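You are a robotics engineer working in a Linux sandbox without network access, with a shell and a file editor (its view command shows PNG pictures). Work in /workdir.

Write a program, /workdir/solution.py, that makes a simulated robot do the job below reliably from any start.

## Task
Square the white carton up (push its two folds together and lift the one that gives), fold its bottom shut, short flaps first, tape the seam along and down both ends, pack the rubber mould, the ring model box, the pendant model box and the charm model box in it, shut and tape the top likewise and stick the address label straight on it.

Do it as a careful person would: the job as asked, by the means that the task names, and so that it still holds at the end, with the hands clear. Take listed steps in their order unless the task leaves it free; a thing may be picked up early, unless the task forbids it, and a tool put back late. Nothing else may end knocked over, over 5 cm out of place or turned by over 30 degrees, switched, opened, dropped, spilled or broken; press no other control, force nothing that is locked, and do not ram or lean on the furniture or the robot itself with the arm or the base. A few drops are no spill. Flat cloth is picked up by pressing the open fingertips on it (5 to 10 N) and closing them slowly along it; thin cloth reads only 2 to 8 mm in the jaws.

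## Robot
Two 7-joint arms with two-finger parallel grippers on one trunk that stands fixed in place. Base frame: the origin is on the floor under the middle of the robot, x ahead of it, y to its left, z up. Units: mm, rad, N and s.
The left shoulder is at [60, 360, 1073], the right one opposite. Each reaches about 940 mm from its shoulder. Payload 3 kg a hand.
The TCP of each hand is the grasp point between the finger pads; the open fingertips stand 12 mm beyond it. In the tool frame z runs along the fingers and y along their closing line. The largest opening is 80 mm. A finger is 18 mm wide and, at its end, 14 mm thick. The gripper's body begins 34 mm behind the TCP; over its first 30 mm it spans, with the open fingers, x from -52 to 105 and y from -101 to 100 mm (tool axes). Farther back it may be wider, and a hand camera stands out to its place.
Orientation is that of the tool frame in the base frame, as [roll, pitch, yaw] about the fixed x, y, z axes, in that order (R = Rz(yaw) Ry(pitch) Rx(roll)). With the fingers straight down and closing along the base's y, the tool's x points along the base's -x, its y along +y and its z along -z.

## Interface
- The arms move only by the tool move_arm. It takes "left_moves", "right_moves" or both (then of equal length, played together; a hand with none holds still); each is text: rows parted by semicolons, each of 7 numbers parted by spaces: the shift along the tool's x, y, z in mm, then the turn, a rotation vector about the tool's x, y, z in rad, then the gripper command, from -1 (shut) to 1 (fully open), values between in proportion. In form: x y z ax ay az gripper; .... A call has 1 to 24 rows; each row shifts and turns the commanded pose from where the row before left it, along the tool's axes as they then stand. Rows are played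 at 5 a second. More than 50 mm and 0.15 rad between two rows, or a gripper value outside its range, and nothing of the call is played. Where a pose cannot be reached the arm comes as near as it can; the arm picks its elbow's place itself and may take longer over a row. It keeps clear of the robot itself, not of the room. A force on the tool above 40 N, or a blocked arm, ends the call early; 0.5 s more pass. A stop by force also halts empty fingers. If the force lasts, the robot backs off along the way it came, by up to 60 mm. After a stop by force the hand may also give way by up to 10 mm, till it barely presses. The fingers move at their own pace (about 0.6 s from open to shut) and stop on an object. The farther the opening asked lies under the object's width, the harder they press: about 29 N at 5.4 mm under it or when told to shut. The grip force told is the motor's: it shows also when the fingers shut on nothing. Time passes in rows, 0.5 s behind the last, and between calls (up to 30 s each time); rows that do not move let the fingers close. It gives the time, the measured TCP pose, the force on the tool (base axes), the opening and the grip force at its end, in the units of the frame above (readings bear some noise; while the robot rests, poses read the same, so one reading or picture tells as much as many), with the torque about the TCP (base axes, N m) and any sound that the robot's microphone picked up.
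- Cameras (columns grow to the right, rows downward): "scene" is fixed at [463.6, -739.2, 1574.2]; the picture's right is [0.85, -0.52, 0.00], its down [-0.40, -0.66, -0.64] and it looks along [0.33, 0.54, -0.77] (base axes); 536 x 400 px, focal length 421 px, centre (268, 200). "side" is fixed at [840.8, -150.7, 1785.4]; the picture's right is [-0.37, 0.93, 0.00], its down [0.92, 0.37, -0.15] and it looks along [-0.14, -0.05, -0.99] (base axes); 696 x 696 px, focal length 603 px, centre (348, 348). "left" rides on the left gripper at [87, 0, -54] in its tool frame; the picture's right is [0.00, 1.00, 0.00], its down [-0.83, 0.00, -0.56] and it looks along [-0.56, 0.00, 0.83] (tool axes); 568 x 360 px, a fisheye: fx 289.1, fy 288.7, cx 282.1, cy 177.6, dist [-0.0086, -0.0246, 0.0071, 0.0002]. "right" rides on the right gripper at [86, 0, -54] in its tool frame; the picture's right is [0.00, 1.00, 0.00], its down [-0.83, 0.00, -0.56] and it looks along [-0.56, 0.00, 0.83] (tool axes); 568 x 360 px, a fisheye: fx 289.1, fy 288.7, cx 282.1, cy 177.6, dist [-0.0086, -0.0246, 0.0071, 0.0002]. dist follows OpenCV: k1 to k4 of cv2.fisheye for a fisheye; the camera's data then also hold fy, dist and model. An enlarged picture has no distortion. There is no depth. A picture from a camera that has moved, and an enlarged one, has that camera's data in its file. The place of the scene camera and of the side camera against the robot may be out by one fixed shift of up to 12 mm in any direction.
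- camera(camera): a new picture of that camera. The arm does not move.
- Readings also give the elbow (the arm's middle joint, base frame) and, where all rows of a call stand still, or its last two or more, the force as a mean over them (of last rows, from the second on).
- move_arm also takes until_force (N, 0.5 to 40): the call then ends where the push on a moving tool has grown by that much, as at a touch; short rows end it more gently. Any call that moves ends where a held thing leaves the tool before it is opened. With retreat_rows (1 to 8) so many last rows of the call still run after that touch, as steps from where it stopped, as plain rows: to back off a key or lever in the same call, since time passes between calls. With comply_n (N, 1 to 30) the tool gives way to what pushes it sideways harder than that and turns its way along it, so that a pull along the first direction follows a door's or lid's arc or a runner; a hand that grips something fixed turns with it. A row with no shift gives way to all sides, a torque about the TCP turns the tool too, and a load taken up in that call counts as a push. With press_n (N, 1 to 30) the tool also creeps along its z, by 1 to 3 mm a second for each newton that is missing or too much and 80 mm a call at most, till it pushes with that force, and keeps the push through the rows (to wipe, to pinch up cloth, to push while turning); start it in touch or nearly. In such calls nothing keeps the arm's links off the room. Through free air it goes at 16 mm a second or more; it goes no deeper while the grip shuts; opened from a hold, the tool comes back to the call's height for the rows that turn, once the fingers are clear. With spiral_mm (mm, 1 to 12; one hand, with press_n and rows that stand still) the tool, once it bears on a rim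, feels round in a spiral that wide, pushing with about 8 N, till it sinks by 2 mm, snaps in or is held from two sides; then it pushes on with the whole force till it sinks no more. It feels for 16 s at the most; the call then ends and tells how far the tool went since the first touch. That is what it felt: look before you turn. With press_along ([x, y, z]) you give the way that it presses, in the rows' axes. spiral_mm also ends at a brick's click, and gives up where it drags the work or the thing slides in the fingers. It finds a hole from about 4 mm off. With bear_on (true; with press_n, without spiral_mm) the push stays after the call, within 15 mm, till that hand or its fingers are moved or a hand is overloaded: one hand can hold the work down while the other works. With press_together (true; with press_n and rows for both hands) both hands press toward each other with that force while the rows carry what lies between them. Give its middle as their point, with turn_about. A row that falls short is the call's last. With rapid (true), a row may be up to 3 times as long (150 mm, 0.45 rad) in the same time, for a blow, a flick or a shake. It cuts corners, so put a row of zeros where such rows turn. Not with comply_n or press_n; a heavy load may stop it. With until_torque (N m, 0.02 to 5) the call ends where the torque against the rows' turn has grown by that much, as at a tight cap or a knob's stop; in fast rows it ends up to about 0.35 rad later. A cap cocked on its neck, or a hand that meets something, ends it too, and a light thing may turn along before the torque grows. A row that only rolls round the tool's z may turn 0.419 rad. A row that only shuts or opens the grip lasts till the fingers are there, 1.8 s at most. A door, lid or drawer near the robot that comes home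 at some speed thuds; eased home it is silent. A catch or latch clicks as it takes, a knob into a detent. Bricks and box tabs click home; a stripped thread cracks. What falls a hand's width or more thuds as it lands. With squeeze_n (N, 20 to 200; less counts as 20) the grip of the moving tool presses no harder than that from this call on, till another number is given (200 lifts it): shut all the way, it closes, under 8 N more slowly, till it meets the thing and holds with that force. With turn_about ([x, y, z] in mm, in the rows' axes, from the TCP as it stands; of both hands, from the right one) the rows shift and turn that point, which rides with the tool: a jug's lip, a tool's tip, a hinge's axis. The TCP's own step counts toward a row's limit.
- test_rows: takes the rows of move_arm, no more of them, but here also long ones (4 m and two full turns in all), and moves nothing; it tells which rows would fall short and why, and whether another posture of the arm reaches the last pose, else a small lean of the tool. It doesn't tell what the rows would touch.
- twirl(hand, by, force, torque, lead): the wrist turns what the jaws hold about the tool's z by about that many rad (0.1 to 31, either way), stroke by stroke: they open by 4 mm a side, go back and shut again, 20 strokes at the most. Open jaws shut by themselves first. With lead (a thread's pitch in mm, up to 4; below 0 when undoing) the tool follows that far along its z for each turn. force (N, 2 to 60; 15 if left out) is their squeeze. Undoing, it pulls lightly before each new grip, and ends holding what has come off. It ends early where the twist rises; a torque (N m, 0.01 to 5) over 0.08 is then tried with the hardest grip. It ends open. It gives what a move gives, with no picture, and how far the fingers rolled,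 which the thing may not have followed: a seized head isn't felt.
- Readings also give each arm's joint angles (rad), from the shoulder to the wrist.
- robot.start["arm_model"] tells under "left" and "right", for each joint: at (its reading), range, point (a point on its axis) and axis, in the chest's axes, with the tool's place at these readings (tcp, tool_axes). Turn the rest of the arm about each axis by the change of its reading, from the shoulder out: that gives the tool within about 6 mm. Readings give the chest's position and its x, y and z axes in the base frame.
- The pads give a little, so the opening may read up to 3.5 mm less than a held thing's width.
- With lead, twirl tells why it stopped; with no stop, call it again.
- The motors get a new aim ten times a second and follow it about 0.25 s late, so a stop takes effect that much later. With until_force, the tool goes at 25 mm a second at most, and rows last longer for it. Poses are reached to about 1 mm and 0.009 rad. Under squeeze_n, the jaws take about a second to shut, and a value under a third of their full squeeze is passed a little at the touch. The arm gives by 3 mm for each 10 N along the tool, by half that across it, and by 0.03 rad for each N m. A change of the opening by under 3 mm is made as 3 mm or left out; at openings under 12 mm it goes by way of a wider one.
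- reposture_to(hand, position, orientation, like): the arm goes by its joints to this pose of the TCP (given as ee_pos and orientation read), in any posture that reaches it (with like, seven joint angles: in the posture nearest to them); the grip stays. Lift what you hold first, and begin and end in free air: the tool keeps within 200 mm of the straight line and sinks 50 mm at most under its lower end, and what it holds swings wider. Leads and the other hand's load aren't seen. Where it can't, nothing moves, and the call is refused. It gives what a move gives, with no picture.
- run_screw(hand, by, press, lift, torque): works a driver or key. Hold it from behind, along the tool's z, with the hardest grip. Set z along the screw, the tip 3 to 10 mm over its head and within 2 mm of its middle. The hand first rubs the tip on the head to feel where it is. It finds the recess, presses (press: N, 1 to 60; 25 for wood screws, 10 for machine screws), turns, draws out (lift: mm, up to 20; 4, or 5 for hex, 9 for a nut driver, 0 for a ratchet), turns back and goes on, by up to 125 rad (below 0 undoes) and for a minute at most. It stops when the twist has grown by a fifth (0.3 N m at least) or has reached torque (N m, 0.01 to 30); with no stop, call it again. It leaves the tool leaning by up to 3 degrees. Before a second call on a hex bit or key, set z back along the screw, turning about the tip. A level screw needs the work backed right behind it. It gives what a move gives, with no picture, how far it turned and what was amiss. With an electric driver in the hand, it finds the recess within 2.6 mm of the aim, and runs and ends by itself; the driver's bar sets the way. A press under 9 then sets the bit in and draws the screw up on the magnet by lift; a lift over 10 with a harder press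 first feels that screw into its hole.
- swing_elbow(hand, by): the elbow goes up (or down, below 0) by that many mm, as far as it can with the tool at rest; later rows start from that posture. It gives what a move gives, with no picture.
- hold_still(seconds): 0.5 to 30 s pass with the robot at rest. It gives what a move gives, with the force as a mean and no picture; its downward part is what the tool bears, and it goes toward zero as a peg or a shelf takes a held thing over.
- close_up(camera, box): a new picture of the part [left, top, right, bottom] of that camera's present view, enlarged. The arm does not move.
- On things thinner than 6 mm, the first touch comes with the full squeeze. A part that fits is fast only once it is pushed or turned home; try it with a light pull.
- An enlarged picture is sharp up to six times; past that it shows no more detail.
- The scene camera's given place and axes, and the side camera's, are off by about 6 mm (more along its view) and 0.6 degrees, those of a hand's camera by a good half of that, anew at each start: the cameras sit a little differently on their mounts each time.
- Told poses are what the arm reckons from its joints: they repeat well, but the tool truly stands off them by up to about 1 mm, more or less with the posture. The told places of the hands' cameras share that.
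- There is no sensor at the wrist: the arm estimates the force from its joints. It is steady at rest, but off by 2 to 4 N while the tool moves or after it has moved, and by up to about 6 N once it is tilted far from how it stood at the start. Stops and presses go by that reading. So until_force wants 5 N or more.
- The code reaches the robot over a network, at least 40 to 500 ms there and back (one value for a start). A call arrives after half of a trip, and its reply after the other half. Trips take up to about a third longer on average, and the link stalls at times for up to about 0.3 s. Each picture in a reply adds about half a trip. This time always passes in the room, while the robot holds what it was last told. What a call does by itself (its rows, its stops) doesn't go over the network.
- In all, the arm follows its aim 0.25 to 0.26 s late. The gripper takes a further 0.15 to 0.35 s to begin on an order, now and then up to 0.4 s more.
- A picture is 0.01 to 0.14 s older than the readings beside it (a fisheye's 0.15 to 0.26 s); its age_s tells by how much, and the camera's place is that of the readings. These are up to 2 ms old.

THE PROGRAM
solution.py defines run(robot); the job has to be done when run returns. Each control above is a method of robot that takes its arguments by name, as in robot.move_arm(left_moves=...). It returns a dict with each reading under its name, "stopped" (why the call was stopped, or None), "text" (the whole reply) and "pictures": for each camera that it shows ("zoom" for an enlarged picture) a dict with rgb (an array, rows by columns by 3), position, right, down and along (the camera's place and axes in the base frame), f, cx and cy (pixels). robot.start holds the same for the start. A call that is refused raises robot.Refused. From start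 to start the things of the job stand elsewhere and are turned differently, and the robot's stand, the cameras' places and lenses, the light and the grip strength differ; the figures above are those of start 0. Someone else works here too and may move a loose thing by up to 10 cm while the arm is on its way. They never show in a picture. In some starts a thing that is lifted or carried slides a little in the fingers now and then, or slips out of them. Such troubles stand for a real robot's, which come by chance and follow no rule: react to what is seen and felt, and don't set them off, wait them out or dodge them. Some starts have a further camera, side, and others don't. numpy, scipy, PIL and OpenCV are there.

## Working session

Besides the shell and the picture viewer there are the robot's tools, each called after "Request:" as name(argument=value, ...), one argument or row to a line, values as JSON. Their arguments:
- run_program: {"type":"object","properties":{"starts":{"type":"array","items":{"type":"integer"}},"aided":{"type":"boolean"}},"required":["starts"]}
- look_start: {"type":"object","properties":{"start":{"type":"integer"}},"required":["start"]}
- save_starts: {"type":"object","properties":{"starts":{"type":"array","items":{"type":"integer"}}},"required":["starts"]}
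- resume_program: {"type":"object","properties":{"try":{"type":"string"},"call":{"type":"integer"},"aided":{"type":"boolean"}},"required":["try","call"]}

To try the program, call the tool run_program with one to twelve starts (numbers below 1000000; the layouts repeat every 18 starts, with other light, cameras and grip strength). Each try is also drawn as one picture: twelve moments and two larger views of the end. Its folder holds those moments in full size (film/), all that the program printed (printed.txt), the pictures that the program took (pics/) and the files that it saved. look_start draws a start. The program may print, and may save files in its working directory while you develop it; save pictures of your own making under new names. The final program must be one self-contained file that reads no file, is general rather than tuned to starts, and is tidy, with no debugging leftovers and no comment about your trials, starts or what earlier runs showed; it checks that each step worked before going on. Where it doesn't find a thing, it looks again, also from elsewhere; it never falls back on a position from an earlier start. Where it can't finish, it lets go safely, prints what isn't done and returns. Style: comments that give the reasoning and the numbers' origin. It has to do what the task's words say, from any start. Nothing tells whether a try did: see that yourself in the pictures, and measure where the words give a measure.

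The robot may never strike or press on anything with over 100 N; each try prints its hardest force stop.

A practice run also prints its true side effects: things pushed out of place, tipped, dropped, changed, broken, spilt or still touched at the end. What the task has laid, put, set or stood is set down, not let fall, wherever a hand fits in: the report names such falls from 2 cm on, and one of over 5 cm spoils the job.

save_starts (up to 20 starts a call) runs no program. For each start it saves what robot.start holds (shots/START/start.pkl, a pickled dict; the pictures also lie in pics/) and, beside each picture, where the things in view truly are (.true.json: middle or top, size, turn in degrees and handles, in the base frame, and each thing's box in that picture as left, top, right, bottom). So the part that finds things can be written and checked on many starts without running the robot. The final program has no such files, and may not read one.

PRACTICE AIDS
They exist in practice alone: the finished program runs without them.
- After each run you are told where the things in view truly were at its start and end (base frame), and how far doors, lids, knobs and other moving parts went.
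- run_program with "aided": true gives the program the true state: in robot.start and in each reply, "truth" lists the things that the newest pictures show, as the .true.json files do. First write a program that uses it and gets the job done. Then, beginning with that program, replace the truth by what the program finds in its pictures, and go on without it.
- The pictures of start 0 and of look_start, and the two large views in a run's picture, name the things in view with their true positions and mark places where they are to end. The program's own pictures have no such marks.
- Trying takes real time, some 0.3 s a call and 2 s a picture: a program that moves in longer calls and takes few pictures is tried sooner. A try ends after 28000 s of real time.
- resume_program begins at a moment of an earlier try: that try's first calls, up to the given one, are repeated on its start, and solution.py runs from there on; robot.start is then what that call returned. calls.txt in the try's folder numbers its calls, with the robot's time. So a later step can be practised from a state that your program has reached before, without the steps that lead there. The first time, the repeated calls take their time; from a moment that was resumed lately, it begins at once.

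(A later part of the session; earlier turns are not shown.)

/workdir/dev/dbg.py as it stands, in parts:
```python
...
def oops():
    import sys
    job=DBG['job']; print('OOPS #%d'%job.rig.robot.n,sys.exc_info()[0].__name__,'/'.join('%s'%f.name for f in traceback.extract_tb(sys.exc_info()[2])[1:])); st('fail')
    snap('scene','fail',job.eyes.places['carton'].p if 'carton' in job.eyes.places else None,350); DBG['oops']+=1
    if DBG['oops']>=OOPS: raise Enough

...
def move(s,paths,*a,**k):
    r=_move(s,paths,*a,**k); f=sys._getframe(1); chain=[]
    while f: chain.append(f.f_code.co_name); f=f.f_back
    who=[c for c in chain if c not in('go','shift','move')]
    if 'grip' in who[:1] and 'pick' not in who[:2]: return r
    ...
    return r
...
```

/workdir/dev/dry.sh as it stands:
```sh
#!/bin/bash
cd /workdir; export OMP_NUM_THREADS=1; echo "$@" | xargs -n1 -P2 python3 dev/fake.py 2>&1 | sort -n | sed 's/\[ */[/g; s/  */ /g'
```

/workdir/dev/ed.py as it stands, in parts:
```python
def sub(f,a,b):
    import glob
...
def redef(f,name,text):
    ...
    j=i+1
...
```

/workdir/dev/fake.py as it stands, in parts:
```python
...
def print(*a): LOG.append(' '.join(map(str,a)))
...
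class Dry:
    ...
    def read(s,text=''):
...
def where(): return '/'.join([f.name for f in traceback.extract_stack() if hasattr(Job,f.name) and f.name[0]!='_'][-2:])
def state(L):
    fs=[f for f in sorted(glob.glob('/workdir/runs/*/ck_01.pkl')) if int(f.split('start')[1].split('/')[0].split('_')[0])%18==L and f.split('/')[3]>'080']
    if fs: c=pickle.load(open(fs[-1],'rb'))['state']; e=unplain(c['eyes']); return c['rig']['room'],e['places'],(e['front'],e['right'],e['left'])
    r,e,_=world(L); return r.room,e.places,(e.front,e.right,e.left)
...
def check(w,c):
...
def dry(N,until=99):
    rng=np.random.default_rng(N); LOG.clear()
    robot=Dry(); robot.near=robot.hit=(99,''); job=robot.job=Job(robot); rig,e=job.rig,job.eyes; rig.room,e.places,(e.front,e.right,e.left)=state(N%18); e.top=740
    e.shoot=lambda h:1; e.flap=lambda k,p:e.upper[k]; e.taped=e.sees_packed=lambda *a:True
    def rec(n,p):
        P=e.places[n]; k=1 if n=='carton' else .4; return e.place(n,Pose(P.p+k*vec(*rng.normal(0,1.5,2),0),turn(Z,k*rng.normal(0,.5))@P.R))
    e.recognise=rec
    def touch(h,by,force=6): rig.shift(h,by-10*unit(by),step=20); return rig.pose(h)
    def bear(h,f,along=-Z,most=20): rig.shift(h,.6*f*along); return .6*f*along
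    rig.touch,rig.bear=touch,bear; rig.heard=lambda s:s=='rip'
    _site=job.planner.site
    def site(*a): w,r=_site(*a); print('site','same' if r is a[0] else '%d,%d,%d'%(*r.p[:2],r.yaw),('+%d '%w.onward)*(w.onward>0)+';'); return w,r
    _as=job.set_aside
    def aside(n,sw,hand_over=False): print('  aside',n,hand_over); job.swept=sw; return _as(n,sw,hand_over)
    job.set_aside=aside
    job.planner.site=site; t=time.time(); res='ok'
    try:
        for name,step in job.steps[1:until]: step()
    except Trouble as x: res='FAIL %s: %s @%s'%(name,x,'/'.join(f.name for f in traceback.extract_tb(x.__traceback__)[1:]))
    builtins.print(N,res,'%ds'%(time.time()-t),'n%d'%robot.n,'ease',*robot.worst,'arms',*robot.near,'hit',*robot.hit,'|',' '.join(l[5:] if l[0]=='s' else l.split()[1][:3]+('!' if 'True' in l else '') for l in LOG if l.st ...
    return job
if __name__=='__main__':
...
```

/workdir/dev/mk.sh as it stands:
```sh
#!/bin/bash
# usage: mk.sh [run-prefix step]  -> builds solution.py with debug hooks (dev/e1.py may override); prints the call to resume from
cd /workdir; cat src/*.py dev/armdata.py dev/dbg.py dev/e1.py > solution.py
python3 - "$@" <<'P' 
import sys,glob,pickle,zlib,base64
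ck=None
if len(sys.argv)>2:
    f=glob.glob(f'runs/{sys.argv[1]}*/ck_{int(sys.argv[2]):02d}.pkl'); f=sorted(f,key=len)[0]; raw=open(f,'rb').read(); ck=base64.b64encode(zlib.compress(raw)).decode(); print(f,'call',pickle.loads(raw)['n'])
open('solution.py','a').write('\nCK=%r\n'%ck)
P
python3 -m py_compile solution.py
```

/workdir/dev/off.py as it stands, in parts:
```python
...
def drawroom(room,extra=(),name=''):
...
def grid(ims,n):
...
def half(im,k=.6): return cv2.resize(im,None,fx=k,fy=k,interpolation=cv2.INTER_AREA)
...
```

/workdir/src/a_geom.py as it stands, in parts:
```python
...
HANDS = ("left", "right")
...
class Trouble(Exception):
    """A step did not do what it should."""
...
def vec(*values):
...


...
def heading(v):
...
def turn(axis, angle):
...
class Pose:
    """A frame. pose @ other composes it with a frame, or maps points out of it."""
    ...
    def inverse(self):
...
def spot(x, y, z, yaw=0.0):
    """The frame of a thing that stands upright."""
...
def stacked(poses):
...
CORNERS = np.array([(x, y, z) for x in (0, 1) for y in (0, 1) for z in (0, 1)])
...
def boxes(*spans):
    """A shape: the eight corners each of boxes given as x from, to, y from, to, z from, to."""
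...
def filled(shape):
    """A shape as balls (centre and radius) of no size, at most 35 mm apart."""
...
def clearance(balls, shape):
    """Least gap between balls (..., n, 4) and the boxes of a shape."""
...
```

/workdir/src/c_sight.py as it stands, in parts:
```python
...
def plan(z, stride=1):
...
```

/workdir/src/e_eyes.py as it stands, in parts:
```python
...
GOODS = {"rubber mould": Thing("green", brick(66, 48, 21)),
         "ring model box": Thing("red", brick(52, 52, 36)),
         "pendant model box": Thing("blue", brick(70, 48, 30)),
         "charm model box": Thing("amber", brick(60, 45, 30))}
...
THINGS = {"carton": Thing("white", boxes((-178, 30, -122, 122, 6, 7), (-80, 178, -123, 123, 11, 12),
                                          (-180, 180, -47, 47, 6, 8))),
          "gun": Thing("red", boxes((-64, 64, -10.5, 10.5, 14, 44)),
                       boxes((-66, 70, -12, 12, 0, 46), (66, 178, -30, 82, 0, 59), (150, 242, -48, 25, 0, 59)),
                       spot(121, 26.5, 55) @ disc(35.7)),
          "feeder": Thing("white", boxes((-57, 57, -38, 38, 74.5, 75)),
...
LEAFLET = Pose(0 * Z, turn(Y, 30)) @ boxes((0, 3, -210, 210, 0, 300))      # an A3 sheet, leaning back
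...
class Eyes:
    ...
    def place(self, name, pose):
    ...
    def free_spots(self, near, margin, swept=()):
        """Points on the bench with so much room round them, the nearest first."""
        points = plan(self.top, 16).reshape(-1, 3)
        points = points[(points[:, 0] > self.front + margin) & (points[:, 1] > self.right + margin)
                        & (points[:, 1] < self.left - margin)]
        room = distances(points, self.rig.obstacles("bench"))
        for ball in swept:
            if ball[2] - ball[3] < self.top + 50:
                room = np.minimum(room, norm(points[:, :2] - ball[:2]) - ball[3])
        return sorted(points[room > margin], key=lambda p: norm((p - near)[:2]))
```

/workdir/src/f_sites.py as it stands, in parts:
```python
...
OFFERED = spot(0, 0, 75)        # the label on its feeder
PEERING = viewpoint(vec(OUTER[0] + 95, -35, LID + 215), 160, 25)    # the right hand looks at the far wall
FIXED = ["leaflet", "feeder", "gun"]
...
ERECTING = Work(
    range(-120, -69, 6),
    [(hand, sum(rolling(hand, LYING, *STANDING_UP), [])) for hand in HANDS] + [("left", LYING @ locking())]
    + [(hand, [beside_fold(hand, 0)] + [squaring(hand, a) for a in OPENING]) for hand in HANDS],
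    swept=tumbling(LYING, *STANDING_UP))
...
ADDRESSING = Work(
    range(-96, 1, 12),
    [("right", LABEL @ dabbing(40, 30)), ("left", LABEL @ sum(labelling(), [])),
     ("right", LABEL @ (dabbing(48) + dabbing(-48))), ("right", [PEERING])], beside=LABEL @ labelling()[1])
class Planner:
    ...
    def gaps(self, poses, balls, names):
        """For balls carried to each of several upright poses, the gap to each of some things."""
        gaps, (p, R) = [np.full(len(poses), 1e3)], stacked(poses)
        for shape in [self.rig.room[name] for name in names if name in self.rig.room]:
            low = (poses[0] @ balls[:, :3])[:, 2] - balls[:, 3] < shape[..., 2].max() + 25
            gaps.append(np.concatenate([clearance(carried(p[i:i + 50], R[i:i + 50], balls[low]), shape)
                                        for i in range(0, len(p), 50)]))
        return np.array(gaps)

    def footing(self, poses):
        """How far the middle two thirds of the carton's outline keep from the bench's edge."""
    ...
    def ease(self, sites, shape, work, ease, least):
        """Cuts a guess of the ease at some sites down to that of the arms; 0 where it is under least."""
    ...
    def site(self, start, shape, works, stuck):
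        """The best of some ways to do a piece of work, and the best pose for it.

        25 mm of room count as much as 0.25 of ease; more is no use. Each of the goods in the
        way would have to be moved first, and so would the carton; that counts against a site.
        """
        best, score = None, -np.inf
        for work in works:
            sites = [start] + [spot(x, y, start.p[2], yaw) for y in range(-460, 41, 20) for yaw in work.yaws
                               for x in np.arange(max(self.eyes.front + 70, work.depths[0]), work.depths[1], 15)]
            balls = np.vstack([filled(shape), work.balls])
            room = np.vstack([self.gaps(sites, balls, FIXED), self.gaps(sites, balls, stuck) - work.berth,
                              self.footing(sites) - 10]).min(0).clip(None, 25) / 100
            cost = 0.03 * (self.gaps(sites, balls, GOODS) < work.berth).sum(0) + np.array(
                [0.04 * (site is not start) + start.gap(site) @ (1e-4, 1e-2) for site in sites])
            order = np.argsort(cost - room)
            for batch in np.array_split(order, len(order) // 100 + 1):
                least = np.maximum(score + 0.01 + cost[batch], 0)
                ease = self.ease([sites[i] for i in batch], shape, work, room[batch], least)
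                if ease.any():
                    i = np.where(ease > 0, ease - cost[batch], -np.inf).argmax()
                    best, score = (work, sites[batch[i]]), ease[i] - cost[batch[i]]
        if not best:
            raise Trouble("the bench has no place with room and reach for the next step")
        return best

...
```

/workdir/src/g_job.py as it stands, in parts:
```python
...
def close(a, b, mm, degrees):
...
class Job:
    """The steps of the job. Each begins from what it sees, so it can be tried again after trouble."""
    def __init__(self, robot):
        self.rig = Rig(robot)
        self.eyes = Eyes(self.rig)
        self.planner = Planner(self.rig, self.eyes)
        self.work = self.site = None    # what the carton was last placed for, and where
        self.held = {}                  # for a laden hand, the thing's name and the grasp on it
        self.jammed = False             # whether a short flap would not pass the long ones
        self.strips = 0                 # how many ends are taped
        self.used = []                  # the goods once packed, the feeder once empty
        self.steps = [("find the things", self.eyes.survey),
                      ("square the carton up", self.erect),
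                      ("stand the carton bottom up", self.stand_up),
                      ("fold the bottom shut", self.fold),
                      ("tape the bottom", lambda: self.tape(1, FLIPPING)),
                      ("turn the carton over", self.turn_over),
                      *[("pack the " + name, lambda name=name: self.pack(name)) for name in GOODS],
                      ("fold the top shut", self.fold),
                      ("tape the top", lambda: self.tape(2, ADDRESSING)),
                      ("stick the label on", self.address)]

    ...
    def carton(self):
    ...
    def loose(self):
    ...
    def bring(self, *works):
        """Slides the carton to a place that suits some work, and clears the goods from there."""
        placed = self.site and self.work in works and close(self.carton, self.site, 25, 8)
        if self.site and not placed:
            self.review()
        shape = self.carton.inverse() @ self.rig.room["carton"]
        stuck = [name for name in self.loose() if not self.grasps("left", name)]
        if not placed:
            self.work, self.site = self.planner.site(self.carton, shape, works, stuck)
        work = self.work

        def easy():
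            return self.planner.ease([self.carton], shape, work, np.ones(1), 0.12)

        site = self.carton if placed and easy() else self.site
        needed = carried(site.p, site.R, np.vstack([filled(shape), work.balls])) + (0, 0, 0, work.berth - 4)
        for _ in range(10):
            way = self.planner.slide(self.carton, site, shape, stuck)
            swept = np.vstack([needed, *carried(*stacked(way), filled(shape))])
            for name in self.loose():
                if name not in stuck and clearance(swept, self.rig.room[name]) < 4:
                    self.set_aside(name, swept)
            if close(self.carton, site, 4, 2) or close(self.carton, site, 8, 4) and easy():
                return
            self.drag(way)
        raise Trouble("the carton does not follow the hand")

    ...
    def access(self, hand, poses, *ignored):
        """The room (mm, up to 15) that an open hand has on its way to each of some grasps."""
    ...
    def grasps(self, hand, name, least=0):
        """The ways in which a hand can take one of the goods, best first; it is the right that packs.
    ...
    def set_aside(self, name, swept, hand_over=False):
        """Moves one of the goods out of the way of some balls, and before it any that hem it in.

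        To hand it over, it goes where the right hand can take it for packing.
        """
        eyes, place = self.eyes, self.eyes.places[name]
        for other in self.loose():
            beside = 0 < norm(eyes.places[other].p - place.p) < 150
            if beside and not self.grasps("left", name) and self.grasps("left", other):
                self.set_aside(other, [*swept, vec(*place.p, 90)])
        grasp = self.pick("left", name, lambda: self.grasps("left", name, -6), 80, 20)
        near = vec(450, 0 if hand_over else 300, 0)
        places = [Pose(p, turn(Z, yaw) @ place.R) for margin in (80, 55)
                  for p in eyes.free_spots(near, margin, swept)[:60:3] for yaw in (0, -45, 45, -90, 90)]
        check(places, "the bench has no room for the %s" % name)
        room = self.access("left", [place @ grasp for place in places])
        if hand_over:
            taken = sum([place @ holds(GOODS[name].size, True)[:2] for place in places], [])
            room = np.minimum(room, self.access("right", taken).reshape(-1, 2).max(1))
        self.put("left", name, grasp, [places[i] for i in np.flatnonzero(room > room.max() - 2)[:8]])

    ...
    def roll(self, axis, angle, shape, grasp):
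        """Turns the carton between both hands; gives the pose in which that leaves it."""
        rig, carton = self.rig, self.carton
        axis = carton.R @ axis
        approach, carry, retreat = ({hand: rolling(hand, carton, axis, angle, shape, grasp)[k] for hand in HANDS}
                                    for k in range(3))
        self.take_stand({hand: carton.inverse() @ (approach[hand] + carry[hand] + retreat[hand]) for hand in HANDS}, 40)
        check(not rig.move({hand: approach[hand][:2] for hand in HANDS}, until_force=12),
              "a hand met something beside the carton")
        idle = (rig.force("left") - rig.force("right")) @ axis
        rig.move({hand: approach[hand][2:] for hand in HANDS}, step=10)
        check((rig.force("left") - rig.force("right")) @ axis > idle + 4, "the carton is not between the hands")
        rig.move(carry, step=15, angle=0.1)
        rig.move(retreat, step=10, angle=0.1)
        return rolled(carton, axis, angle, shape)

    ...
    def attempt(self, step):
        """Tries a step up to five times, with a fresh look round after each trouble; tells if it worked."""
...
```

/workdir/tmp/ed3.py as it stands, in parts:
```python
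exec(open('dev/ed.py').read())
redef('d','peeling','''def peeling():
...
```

View /workdir/runs/095_start9/v02_fail.png

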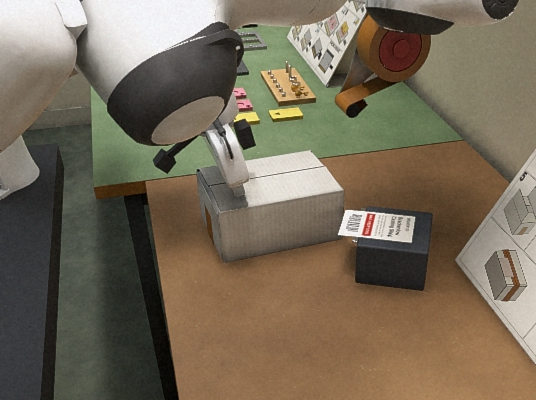

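```bash
cd /workdir; export OMP_NUM_THREADS=1; python3 - <<'P'
exec(open('dev/ed.py').read())
sub('g','rig.move({hand: approach[hand][2:] for hand in HANDS}, step=10)','rig.move({hand: approach[hand][2:] for hand in HANDS}, step=4)')
sub('f','''PEERING = ''','''PEELING_ROOM = boxes((-235, -30, -50, 50, 30, 110))     # before the feeder, where the palm comes low
PEERING = ''')
sub('f','''        gaps, (p, R) = [np.full(len(poses), 1e3)], stacked(poses)
        for shape in [self.rig.room[name] for name in names if name in self.rig.room]:
''','''        gaps, (p, R) = [np.full(len(poses), 1e3)], stacked(poses)
        room = dict(self.rig.room, peeling=self.eyes.places["feeder"] @ PEELING_ROOM)
        for shape in [room[name] for name in names if name in room]:
''')
sub('f','''                              self.footing(sites) - 10]).min(0).clip(None, 25) / 100
            cost = 0.03 *''','''                              self.gaps(sites, filled(shape), ["peeling"] if work is ADDRESSING else []),
                              self.footing(sites) - 10]).min(0).clip(None, 25) / 100
            cost = 0.04 *''')
sub('g','''        stuck = [name for name in self.loose() if not self.grasps("left", name)]
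        if not placed:
''','''        stuck = [name for name in self.loose() if name in self.homeless or not self.grasps("left", name)]
        self.homeless = []
        if not placed:
''')
sub('g','''        self.jammed = False             #''','''        self.homeless = []              # the goods for which there is no other place just now
        self.jammed = False             #''')
sub('g','''        places = [Pose(p, turn(Z, yaw) @ place.R) for margin in (80, 55)
                  for p in eyes.free_spots(near, margin, swept)[:60:3] for yaw in (0, -45, 45, -90, 90)]
        check(places, "the bench has no room for the %s" % name)
        room = self.access("left", [place @ grasp for place in places])
''','''        # The last margin is just more than half the diagonal of the largest of the goods.
        places = [Pose(p, turn(Z, yaw) @ place.R) for margin, stride in ((80, 3), (58, 3), (46, 2))
                  for p in eyes.free_spots(near, margin, swept)[:20 * stride:stride]
                  for yaw in (0, -45, 45, -90, 90)]
        room = self.access("left", [place @ grasp for place in places]) if places else vec(-9)
        self.homeless = self.loose() if room.max() < 0 else []
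        check(not self.homeless, "the bench has no room for the %s" % name)
''')
P
cat > /tmp/a.py <<'P'
import sys; L=int(sys.argv[1]); sys.argv=sys.argv[:1]
exec(open('dev/fake.py').read())
robot=Dry(); job=robot.job=Job(robot); rig,e=job.rig,job.eyes; rig.room,e.places,(e.front,e.right,e.left)=state(L); e.top=740
shape=job.carton.inverse()@rig.room['carton']
for stuck in ([],list(GOODS)):
    try:
        w,s=job.planner.site(job.carton,shape,[ERECTING],stuck); b=np.vstack([filled(shape),w.balls])
        builtins.print(L,len(stuck),s.p,round(s.yaw),job.planner.ease([s],shape,w,np.ones(1),0),job.planner.gaps([s],b,FIXED+list(GOODS)).T.round())
    except Trouble as x: builtins.print(L,x)
P
echo 0 7 15 1 | xargs -n1 -P2 python3 /tmp/a.py
```

```text
7 0 [ 645.  -180.   739.3] -102 [0.3] [[1000.  231.   47.  192.   -7.   36.  -12.   10.]]
7 the bench has no place with room and reach for the next step
0 0 [582.5 -40.  740.1] -96 [0.29] [[1000.  172.   36.  339.  -10.  -13.  -12.   14.]]
0 the bench has no place with room and reach for the next step
15 0 [ 647.5 -100.   739.9] -96 [0.24] [[1000.  226.   25.  183.  -10.  -22.  -13.   34.]]
15 4 [ 617.5 -300.   739.9] -102 [0.] [[1000.  230.   28.   36.    9.   52.  107.  220.]]
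1 0 [ 562.5 -320.   739.8] -108 [0.15] [[1000.  146.   11.   59.  211.   31.  171.   43.]]
1 4 [ 562.5 -320.   739.8] -108 [0.15] [[1000.  146.   11.   59.  211.   31.  171.   43.]]
```

```bash
cd /workdir; export OMP_NUM_THREADS=1; python3 - <<'P'
exec(open('dev/ed.py').read())
sub('g','''        self.homeless = []
        if not placed:''','''        if not placed:''')
sub('g','''close(self.carton, site, 8, 4) and easy():
                return
''','''close(self.carton, site, 8, 4) and easy():
                self.homeless = []
                return
''')
sub('g','''        self.homeless = self.loose() if room.max() < 0 else []
        check(not self.homeless, "the bench has no room for the %s" % name)
''','''        if room.max() < 0:
            self.homeless.append(name)
            raise Trouble("the bench has no room for the %s" % name)
''')
sub('e','''        """Points on the bench with so much room round them, the nearest first."""
        points = plan(self.top, 16).reshape(-1, 3)
        points = points[(points[:, 0] > self.front + margin) & (points[:, 1] > self.right + margin)
                        & (points[:, 1] < self.left - margin)]
''','''        """Points well within the bench's edges with so much room round them, the nearest first."""
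        points = plan(self.top, 16).reshape(-1, 3)
        x, y = points.T[:2]
        points = points[np.min([x - self.front, y - self.right, self.left - y], axis=0) > min(margin, 55)]
''')
P
cat > /tmp/a.py <<'P'
import sys; sys.argv=sys.argv[:1]
exec(open('dev/fake.py').read())
for L in range(18):
    room,pl,(f,r,l)=state(L); o=vec(f,l-600,0); lf=room['leaflet'][0]
    builtins.print('%2d'%L,int(f),int(l-600),'|',' '.join('%s(%d,%d,%d)'%(n[:2],*(pl[n].p-o)[:2],pl[n].yaw) for n in ('carton','gun','feeder')),'lf(%d,%d,%d)'%(*(lf[[0,2]].mean(0)-o)[:2],heading(lf[2]-lf[0])-90),' '.join('(%d,%d)'%tuple((pl[n].p-o)[:2]) for n in GOODS))
P
python3 /tmp/a.py
```

```text
 0 482 -322 | ca(234,-34,-69) gu(127,-434,20) fe(323,290,-8) lf(432,-58,14) (189,329) (109,209) (90,353) (246,484)
 1 432 -275 | ca(220,-43,-100) gu(188,-395,16) fe(316,282,-8) lf(456,43,3) (314,406) (74,270) (96,405) (166,252)
 2 382 -175 | ca(188,-28,-65) gu(237,-418,36) fe(318,345,6) lf(432,31,-6) (204,295) (90,220) (159,380) (94,307)
 3 335 -275 | ca(248,27,-31) gu(180,-265,11) fe(305,269,-13) lf(472,48,1) (200,301) (50,274) (99,396) (232,455)
 4 382 -172 | ca(233,-33,-26) gu(140,-388,-6) fe(273,382,-24) lf(458,-11,5) (142,246) (57,267) (108,481) (145,381)
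 5 435 -225 | ca(159,7,-124) gu(135,-285,-2) fe(344,296,8) lf(450,-60,4) (52,191) (161,270) (206,402) (126,508)
 6 432 -225 | ca(174,-54,-80) gu(184,-442,33) fe(297,269,-8) lf(431,17,-4) (133,454) (74,226) (230,406) (162,229)
 7 530 -320 | ca(167,-35,-126) gu(195,-365,11) fe(364,246,-18) lf(490,-3,0) (218,242) (244,428) (100,233) (257,338)
 8 385 -327 | ca(168,-8,-104) gu(202,-270,9) fe(316,307,-21) lf(483,-10,0) (125,305) (156,472) (61,430) (307,436)
 9 335 -325 | ca(161,2,-87) gu(225,-376,6) fe(346,206,-27) lf(478,-35,0) (97,247) (168,362) (106,498) (294,368)
10 332 -277 | ca(306,-4,-96) gu(195,-389,20) fe(330,262,18) lf(469,78,-2) (309,423) (134,69) (194,297) (66,228)
11 432 -227 | ca(110,-26,-95) gu(201,-346,19) fe(342,275,6) lf(463,40,0) (173,216) (112,304) (77,464) (219,342)
12 432 -225 | ca(244,-64,-99) gu(266,-339,5) fe(254,319,-6) lf(423,1,3) (246,437) (150,332) (139,480) (192,202)
13 385 -172 | ca(148,-12,-95) gu(205,-348,-8) fe(333,285,29) lf(416,-8,0) (125,254) (31,249) (120,455) (238,431)
14 385 -222 | ca(219,46,-23) gu(146,-435,23) fe(345,296,-12) lf(437,-95,0) (175,315) (61,326) (245,489) (125,454)
15 532 -275 | ca(178,-75,-110) gu(211,-300,-5) fe(323,307,3) lf(475,25,1) (171,222) (92,329) (204,354) (149,483)
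16 432 -175 | ca(207,-48,-97) gu(193,-405,9) fe(310,331,174) lf(414,-50,12) (193,241) (98,224) (147,416) (54,351)
17 432 -127 | ca(226,-64,-84) gu(208,-376,-8) fe(341,276,3) lf(490,43,1) (189,303) (40,267) (71,489) (210,514)
```

```bash
cd /workdir; export OMP_NUM_THREADS=1; python3 - <<'P'
exec(open('dev/ed.py').read())
sub('dev/fake.py','''def state(L):
''','''def invent(N):
    g=np.random.default_rng(N); U=g.uniform; f=g.choice([333,383,383,433,433,433,483,533]); c=g.choice([-325,-275,-225,-175,-125]); l,r=c+600,c-600
    room={'bench':boxes((f,2000,-1500,1500,0,740)),'neighbours':boxes(*[(f+b,2000,e+s*a,s*1500,0,740+h) for e,s in((l,1),(r,-1)) for b,a,h in((0,30,45),(300,100,280))])}
    while True:
        R=dict(room); pl={}; R['leaflet']=spot(f+U(414,492),c+U(-95,80),740,U(-10,14))@LEAFLET
        for n,b in dict(carton=(110,306,-80,50,-130,-23),gun=(127,266,-442,-265,-10,36),feeder=(254,364,206,382,-29,29),**{n:(40,314,180,515,0,180) for n in GOODS}).items():
            for _ in range(200):
                P=spot(f+U(*b[:2]),c+U(*b[2:4]),740,U(*b[4:])); sh=P@THINGS[n].bulk; pts=filled(sh); pts[:,2]=747
                if min(clearance(pts,v*(1,1,0)+np.where(CORNERS[:,2:],800,700)*Z if k!='leaflet' else v) for k,v in R.items() if k not in room)>20: break
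            else: break
            pl[n],R[n]=P,sh
        else: return R,pl,(f,r,l)
def state(L):
    if L>=100: return invent(L)
    L%=18
''')
sub('dev/fake.py','state(N%18)','state(N)')
sub('dev/fake.py','''    try:
        for name,step in job.steps[1:until]: step()
    except Trouble as x: res='FAIL %s: %s @%s'%(name,x,'/'.join(f.name for f in traceback.extract_tb(x.__traceback__)[1:]))
''','''    if abs(e.places['feeder'].yaw)>90: e.place('feeder',e.places['feeder']@spot(0,0,0,180))
    T=[]
    for name,step in job.steps[1:until]:
        def go():
            try: step()
            except Exception as x: T.append('%s: %s @%s'%(name,x,'/'.join(f.name for f in traceback.extract_tb(x.__traceback__)[2:]))); raise
        if not job.attempt(go): res='FAIL'; break
    res+=' %d %s'%(len(T),list(dict.fromkeys(T)))*bool(T)
''')
P
cat > /tmp/a.py <<'P'
import sys; sys.argv=sys.argv[:1]
exec(open('dev/fake.py').read())
grid([half(drawroom(state(L)[0],name=L),.5) for L in range(100,112)],6)
P
python3 /tmp/a.py; dev/dry.sh 36 9 100 101 102 103 104 105 106 107 108 109 > tmp/dry1.txt; cat tmp/dry1.txt
```

```text
Still running in the background as job /tmp/bash_jobs.1000/4a283822eb27 (pid 17575).
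```

```bash
cd /workdir; cat tmp/dry1.txt | cut -c1-700
```

```text
9 ok 235s n709 ease 0.2 l:erect/lock arms 29 address/lay_label hit 8 pendant turn_over/roll | 450,-160,-107 ; rub rin 555,40,3 +40 ; cha 480,-120,-11 ; same ; cha! 540,40,3 +40 ; 480,-240,0 ;
36 ok 1 ['square the carton up: the bench has no room for the pendant model box @bring/aside/set_aside'] 238s n747 ease 0.12 l:set_aside/put arms 29 address/lay_label hit 2 feeder set_aside/put | 582,-40,-95 ; rub rin pen 597,-200,-101 ; 627,-180,-15 +80 ; 612,-300,-5 ; 627,-300,-29 ; rub! rin! 627,-160,-15 +80 ; 627,-200,-23 ;
100 ok 167s n677 ease 0.11 r:pack/pick arms 29 address/lay_label hit 16 feeder stand_up/roll | 598,-260,-107 ; 673,-140,-19 +40 ; 628,-200,-5 ; rin 628,-200,-35 ; rub! rin! 670,-140,-19 ; 643,-140,-35 ;
101 ok 207s n638 ease 0.11 r:turn_over/roll arms 29 address/lay_label hit 6 charm turn_over/roll | 543,-120,-119 ; 543,-80,-3 +140 ; 513,-180,-35 ; 528,-180,-35 ; rin! 528,-180,11 +140 ; 588,-160,0 ;
102 ok 281s n674 ease 0.04 l:stand_up/roll arms 29 address/lay_label hit 7 pendant turn_over/roll | 578,-300,-107 ; 675,-140,-19 +40 ; 563,-240,-5 ; rin 578,-280,-23 ; rub! 630,-120,-7 +40 ; 608,-240,-11 ;
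103 ok 2 ['pack the rubber mould: the rubber mould could not be picked up @pack/aside/set_aside/pick'] 282s n877 ease 0.13 l:stand_up/roll arms 29 address/lay_label hit 5 feeder set_aside/pick | 548,-320,-107 ; 645,-140,-19 +40 ; 563,-140,5 ; rub pen 578,-140,-23 ; rub! same ; rub! same ; rub! pen! cha! 578,-100,0 +80 ; 578,-120,0 ;
104 ok 198s n682 ease 0.12 l:turn_over/roll arms 29 address/lay_label hit 6 feeder turn_over/roll | 548,-200,-119 ; 675,-140,-19 +40 ; 548,-240,-35 ; 563,-220,-47 ; rub! pen! cha! 645,-140,-15 +40 ; 683,-160,-59 ;
105 ok 314s n648 ease 0.08 r:tape/draw_tape arms 29 address/lay_label hit 5 feeder pack/pick | 528,-300,-113 ; 675,-140,-19 +40 ; 528,-300,-29 ; same ; pen! 558,-180,-11 +140 ; 618,-240,-11 ;
106 ok 188s n705 ease 0.21 r:address/lay_label arms 29 address/lay_label hit 4 ring turn_over/roll | 548,-40,-95 ; rub 563,-40,-11 +140 ; 638,-60,23 ; 593,-80,-17 ; rub! pen! cha! same +80 ; 638,-120,-35 ;
107 ok 1 ['stand the carton bottom up: the right arm cannot reach its work @roll/take_stand/travel'] 248s n683 ease 0.16 l:stand_up/roll arms 29 address/lay_label hit 4 ring turn_over/roll | 478,-320,-119 ; 560,-200,15 +80 ; 463,-260,0 ; 463,-260,-11 ; pen! cha! 545,-240,15 +80 ; 598,-220,0 ;
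108 ok 255s n689 ease 0.04 r:tape/draw_tape arms 29 address/lay_label hit 5 charm turn_over/roll | 433,-140,-95 ; 530,-80,0 +140 ; 463,-60,0 ; pen 463,-60,-11 ; rub! pen! same +200 ; 583,-100,-11 ;
109 ok 265s n669 ease 0.1 l:stand_up/roll arms 29 address/lay_label hit 5 charm turn_over/roll | 593,-280,-107 ; 675,-140,-19 +40 ; 563,-220,-5 ; rin 578,-220,-23 ; rub! 623,-180,-15 +80 ; 698,-200,-59 ;
```

```bash
cd /workdir; echo 'OOPS=4' > dev/e1.py; python3 - <<'P'
s=open('/workdir/dev/dbg.py').read()
s+='''
_attempt=Job.attempt
def attempt(s,step):
    global print
    def pr(*a):
        _print(*a)
        if a[0]=='Trouble:': oops()
    print=pr
    try: return _attempt(s,step)
    finally: print=_print
_print=print; Job.attempt=attempt
'''
open('/workdir/dev/dbg.py','w').write(s)
P
dev/mk.sh; du -sh runs; df -h /workdir | tail -1
```

```text
5.0G	runs
/dev/vda        252G  6.6G   75G   9% /
```

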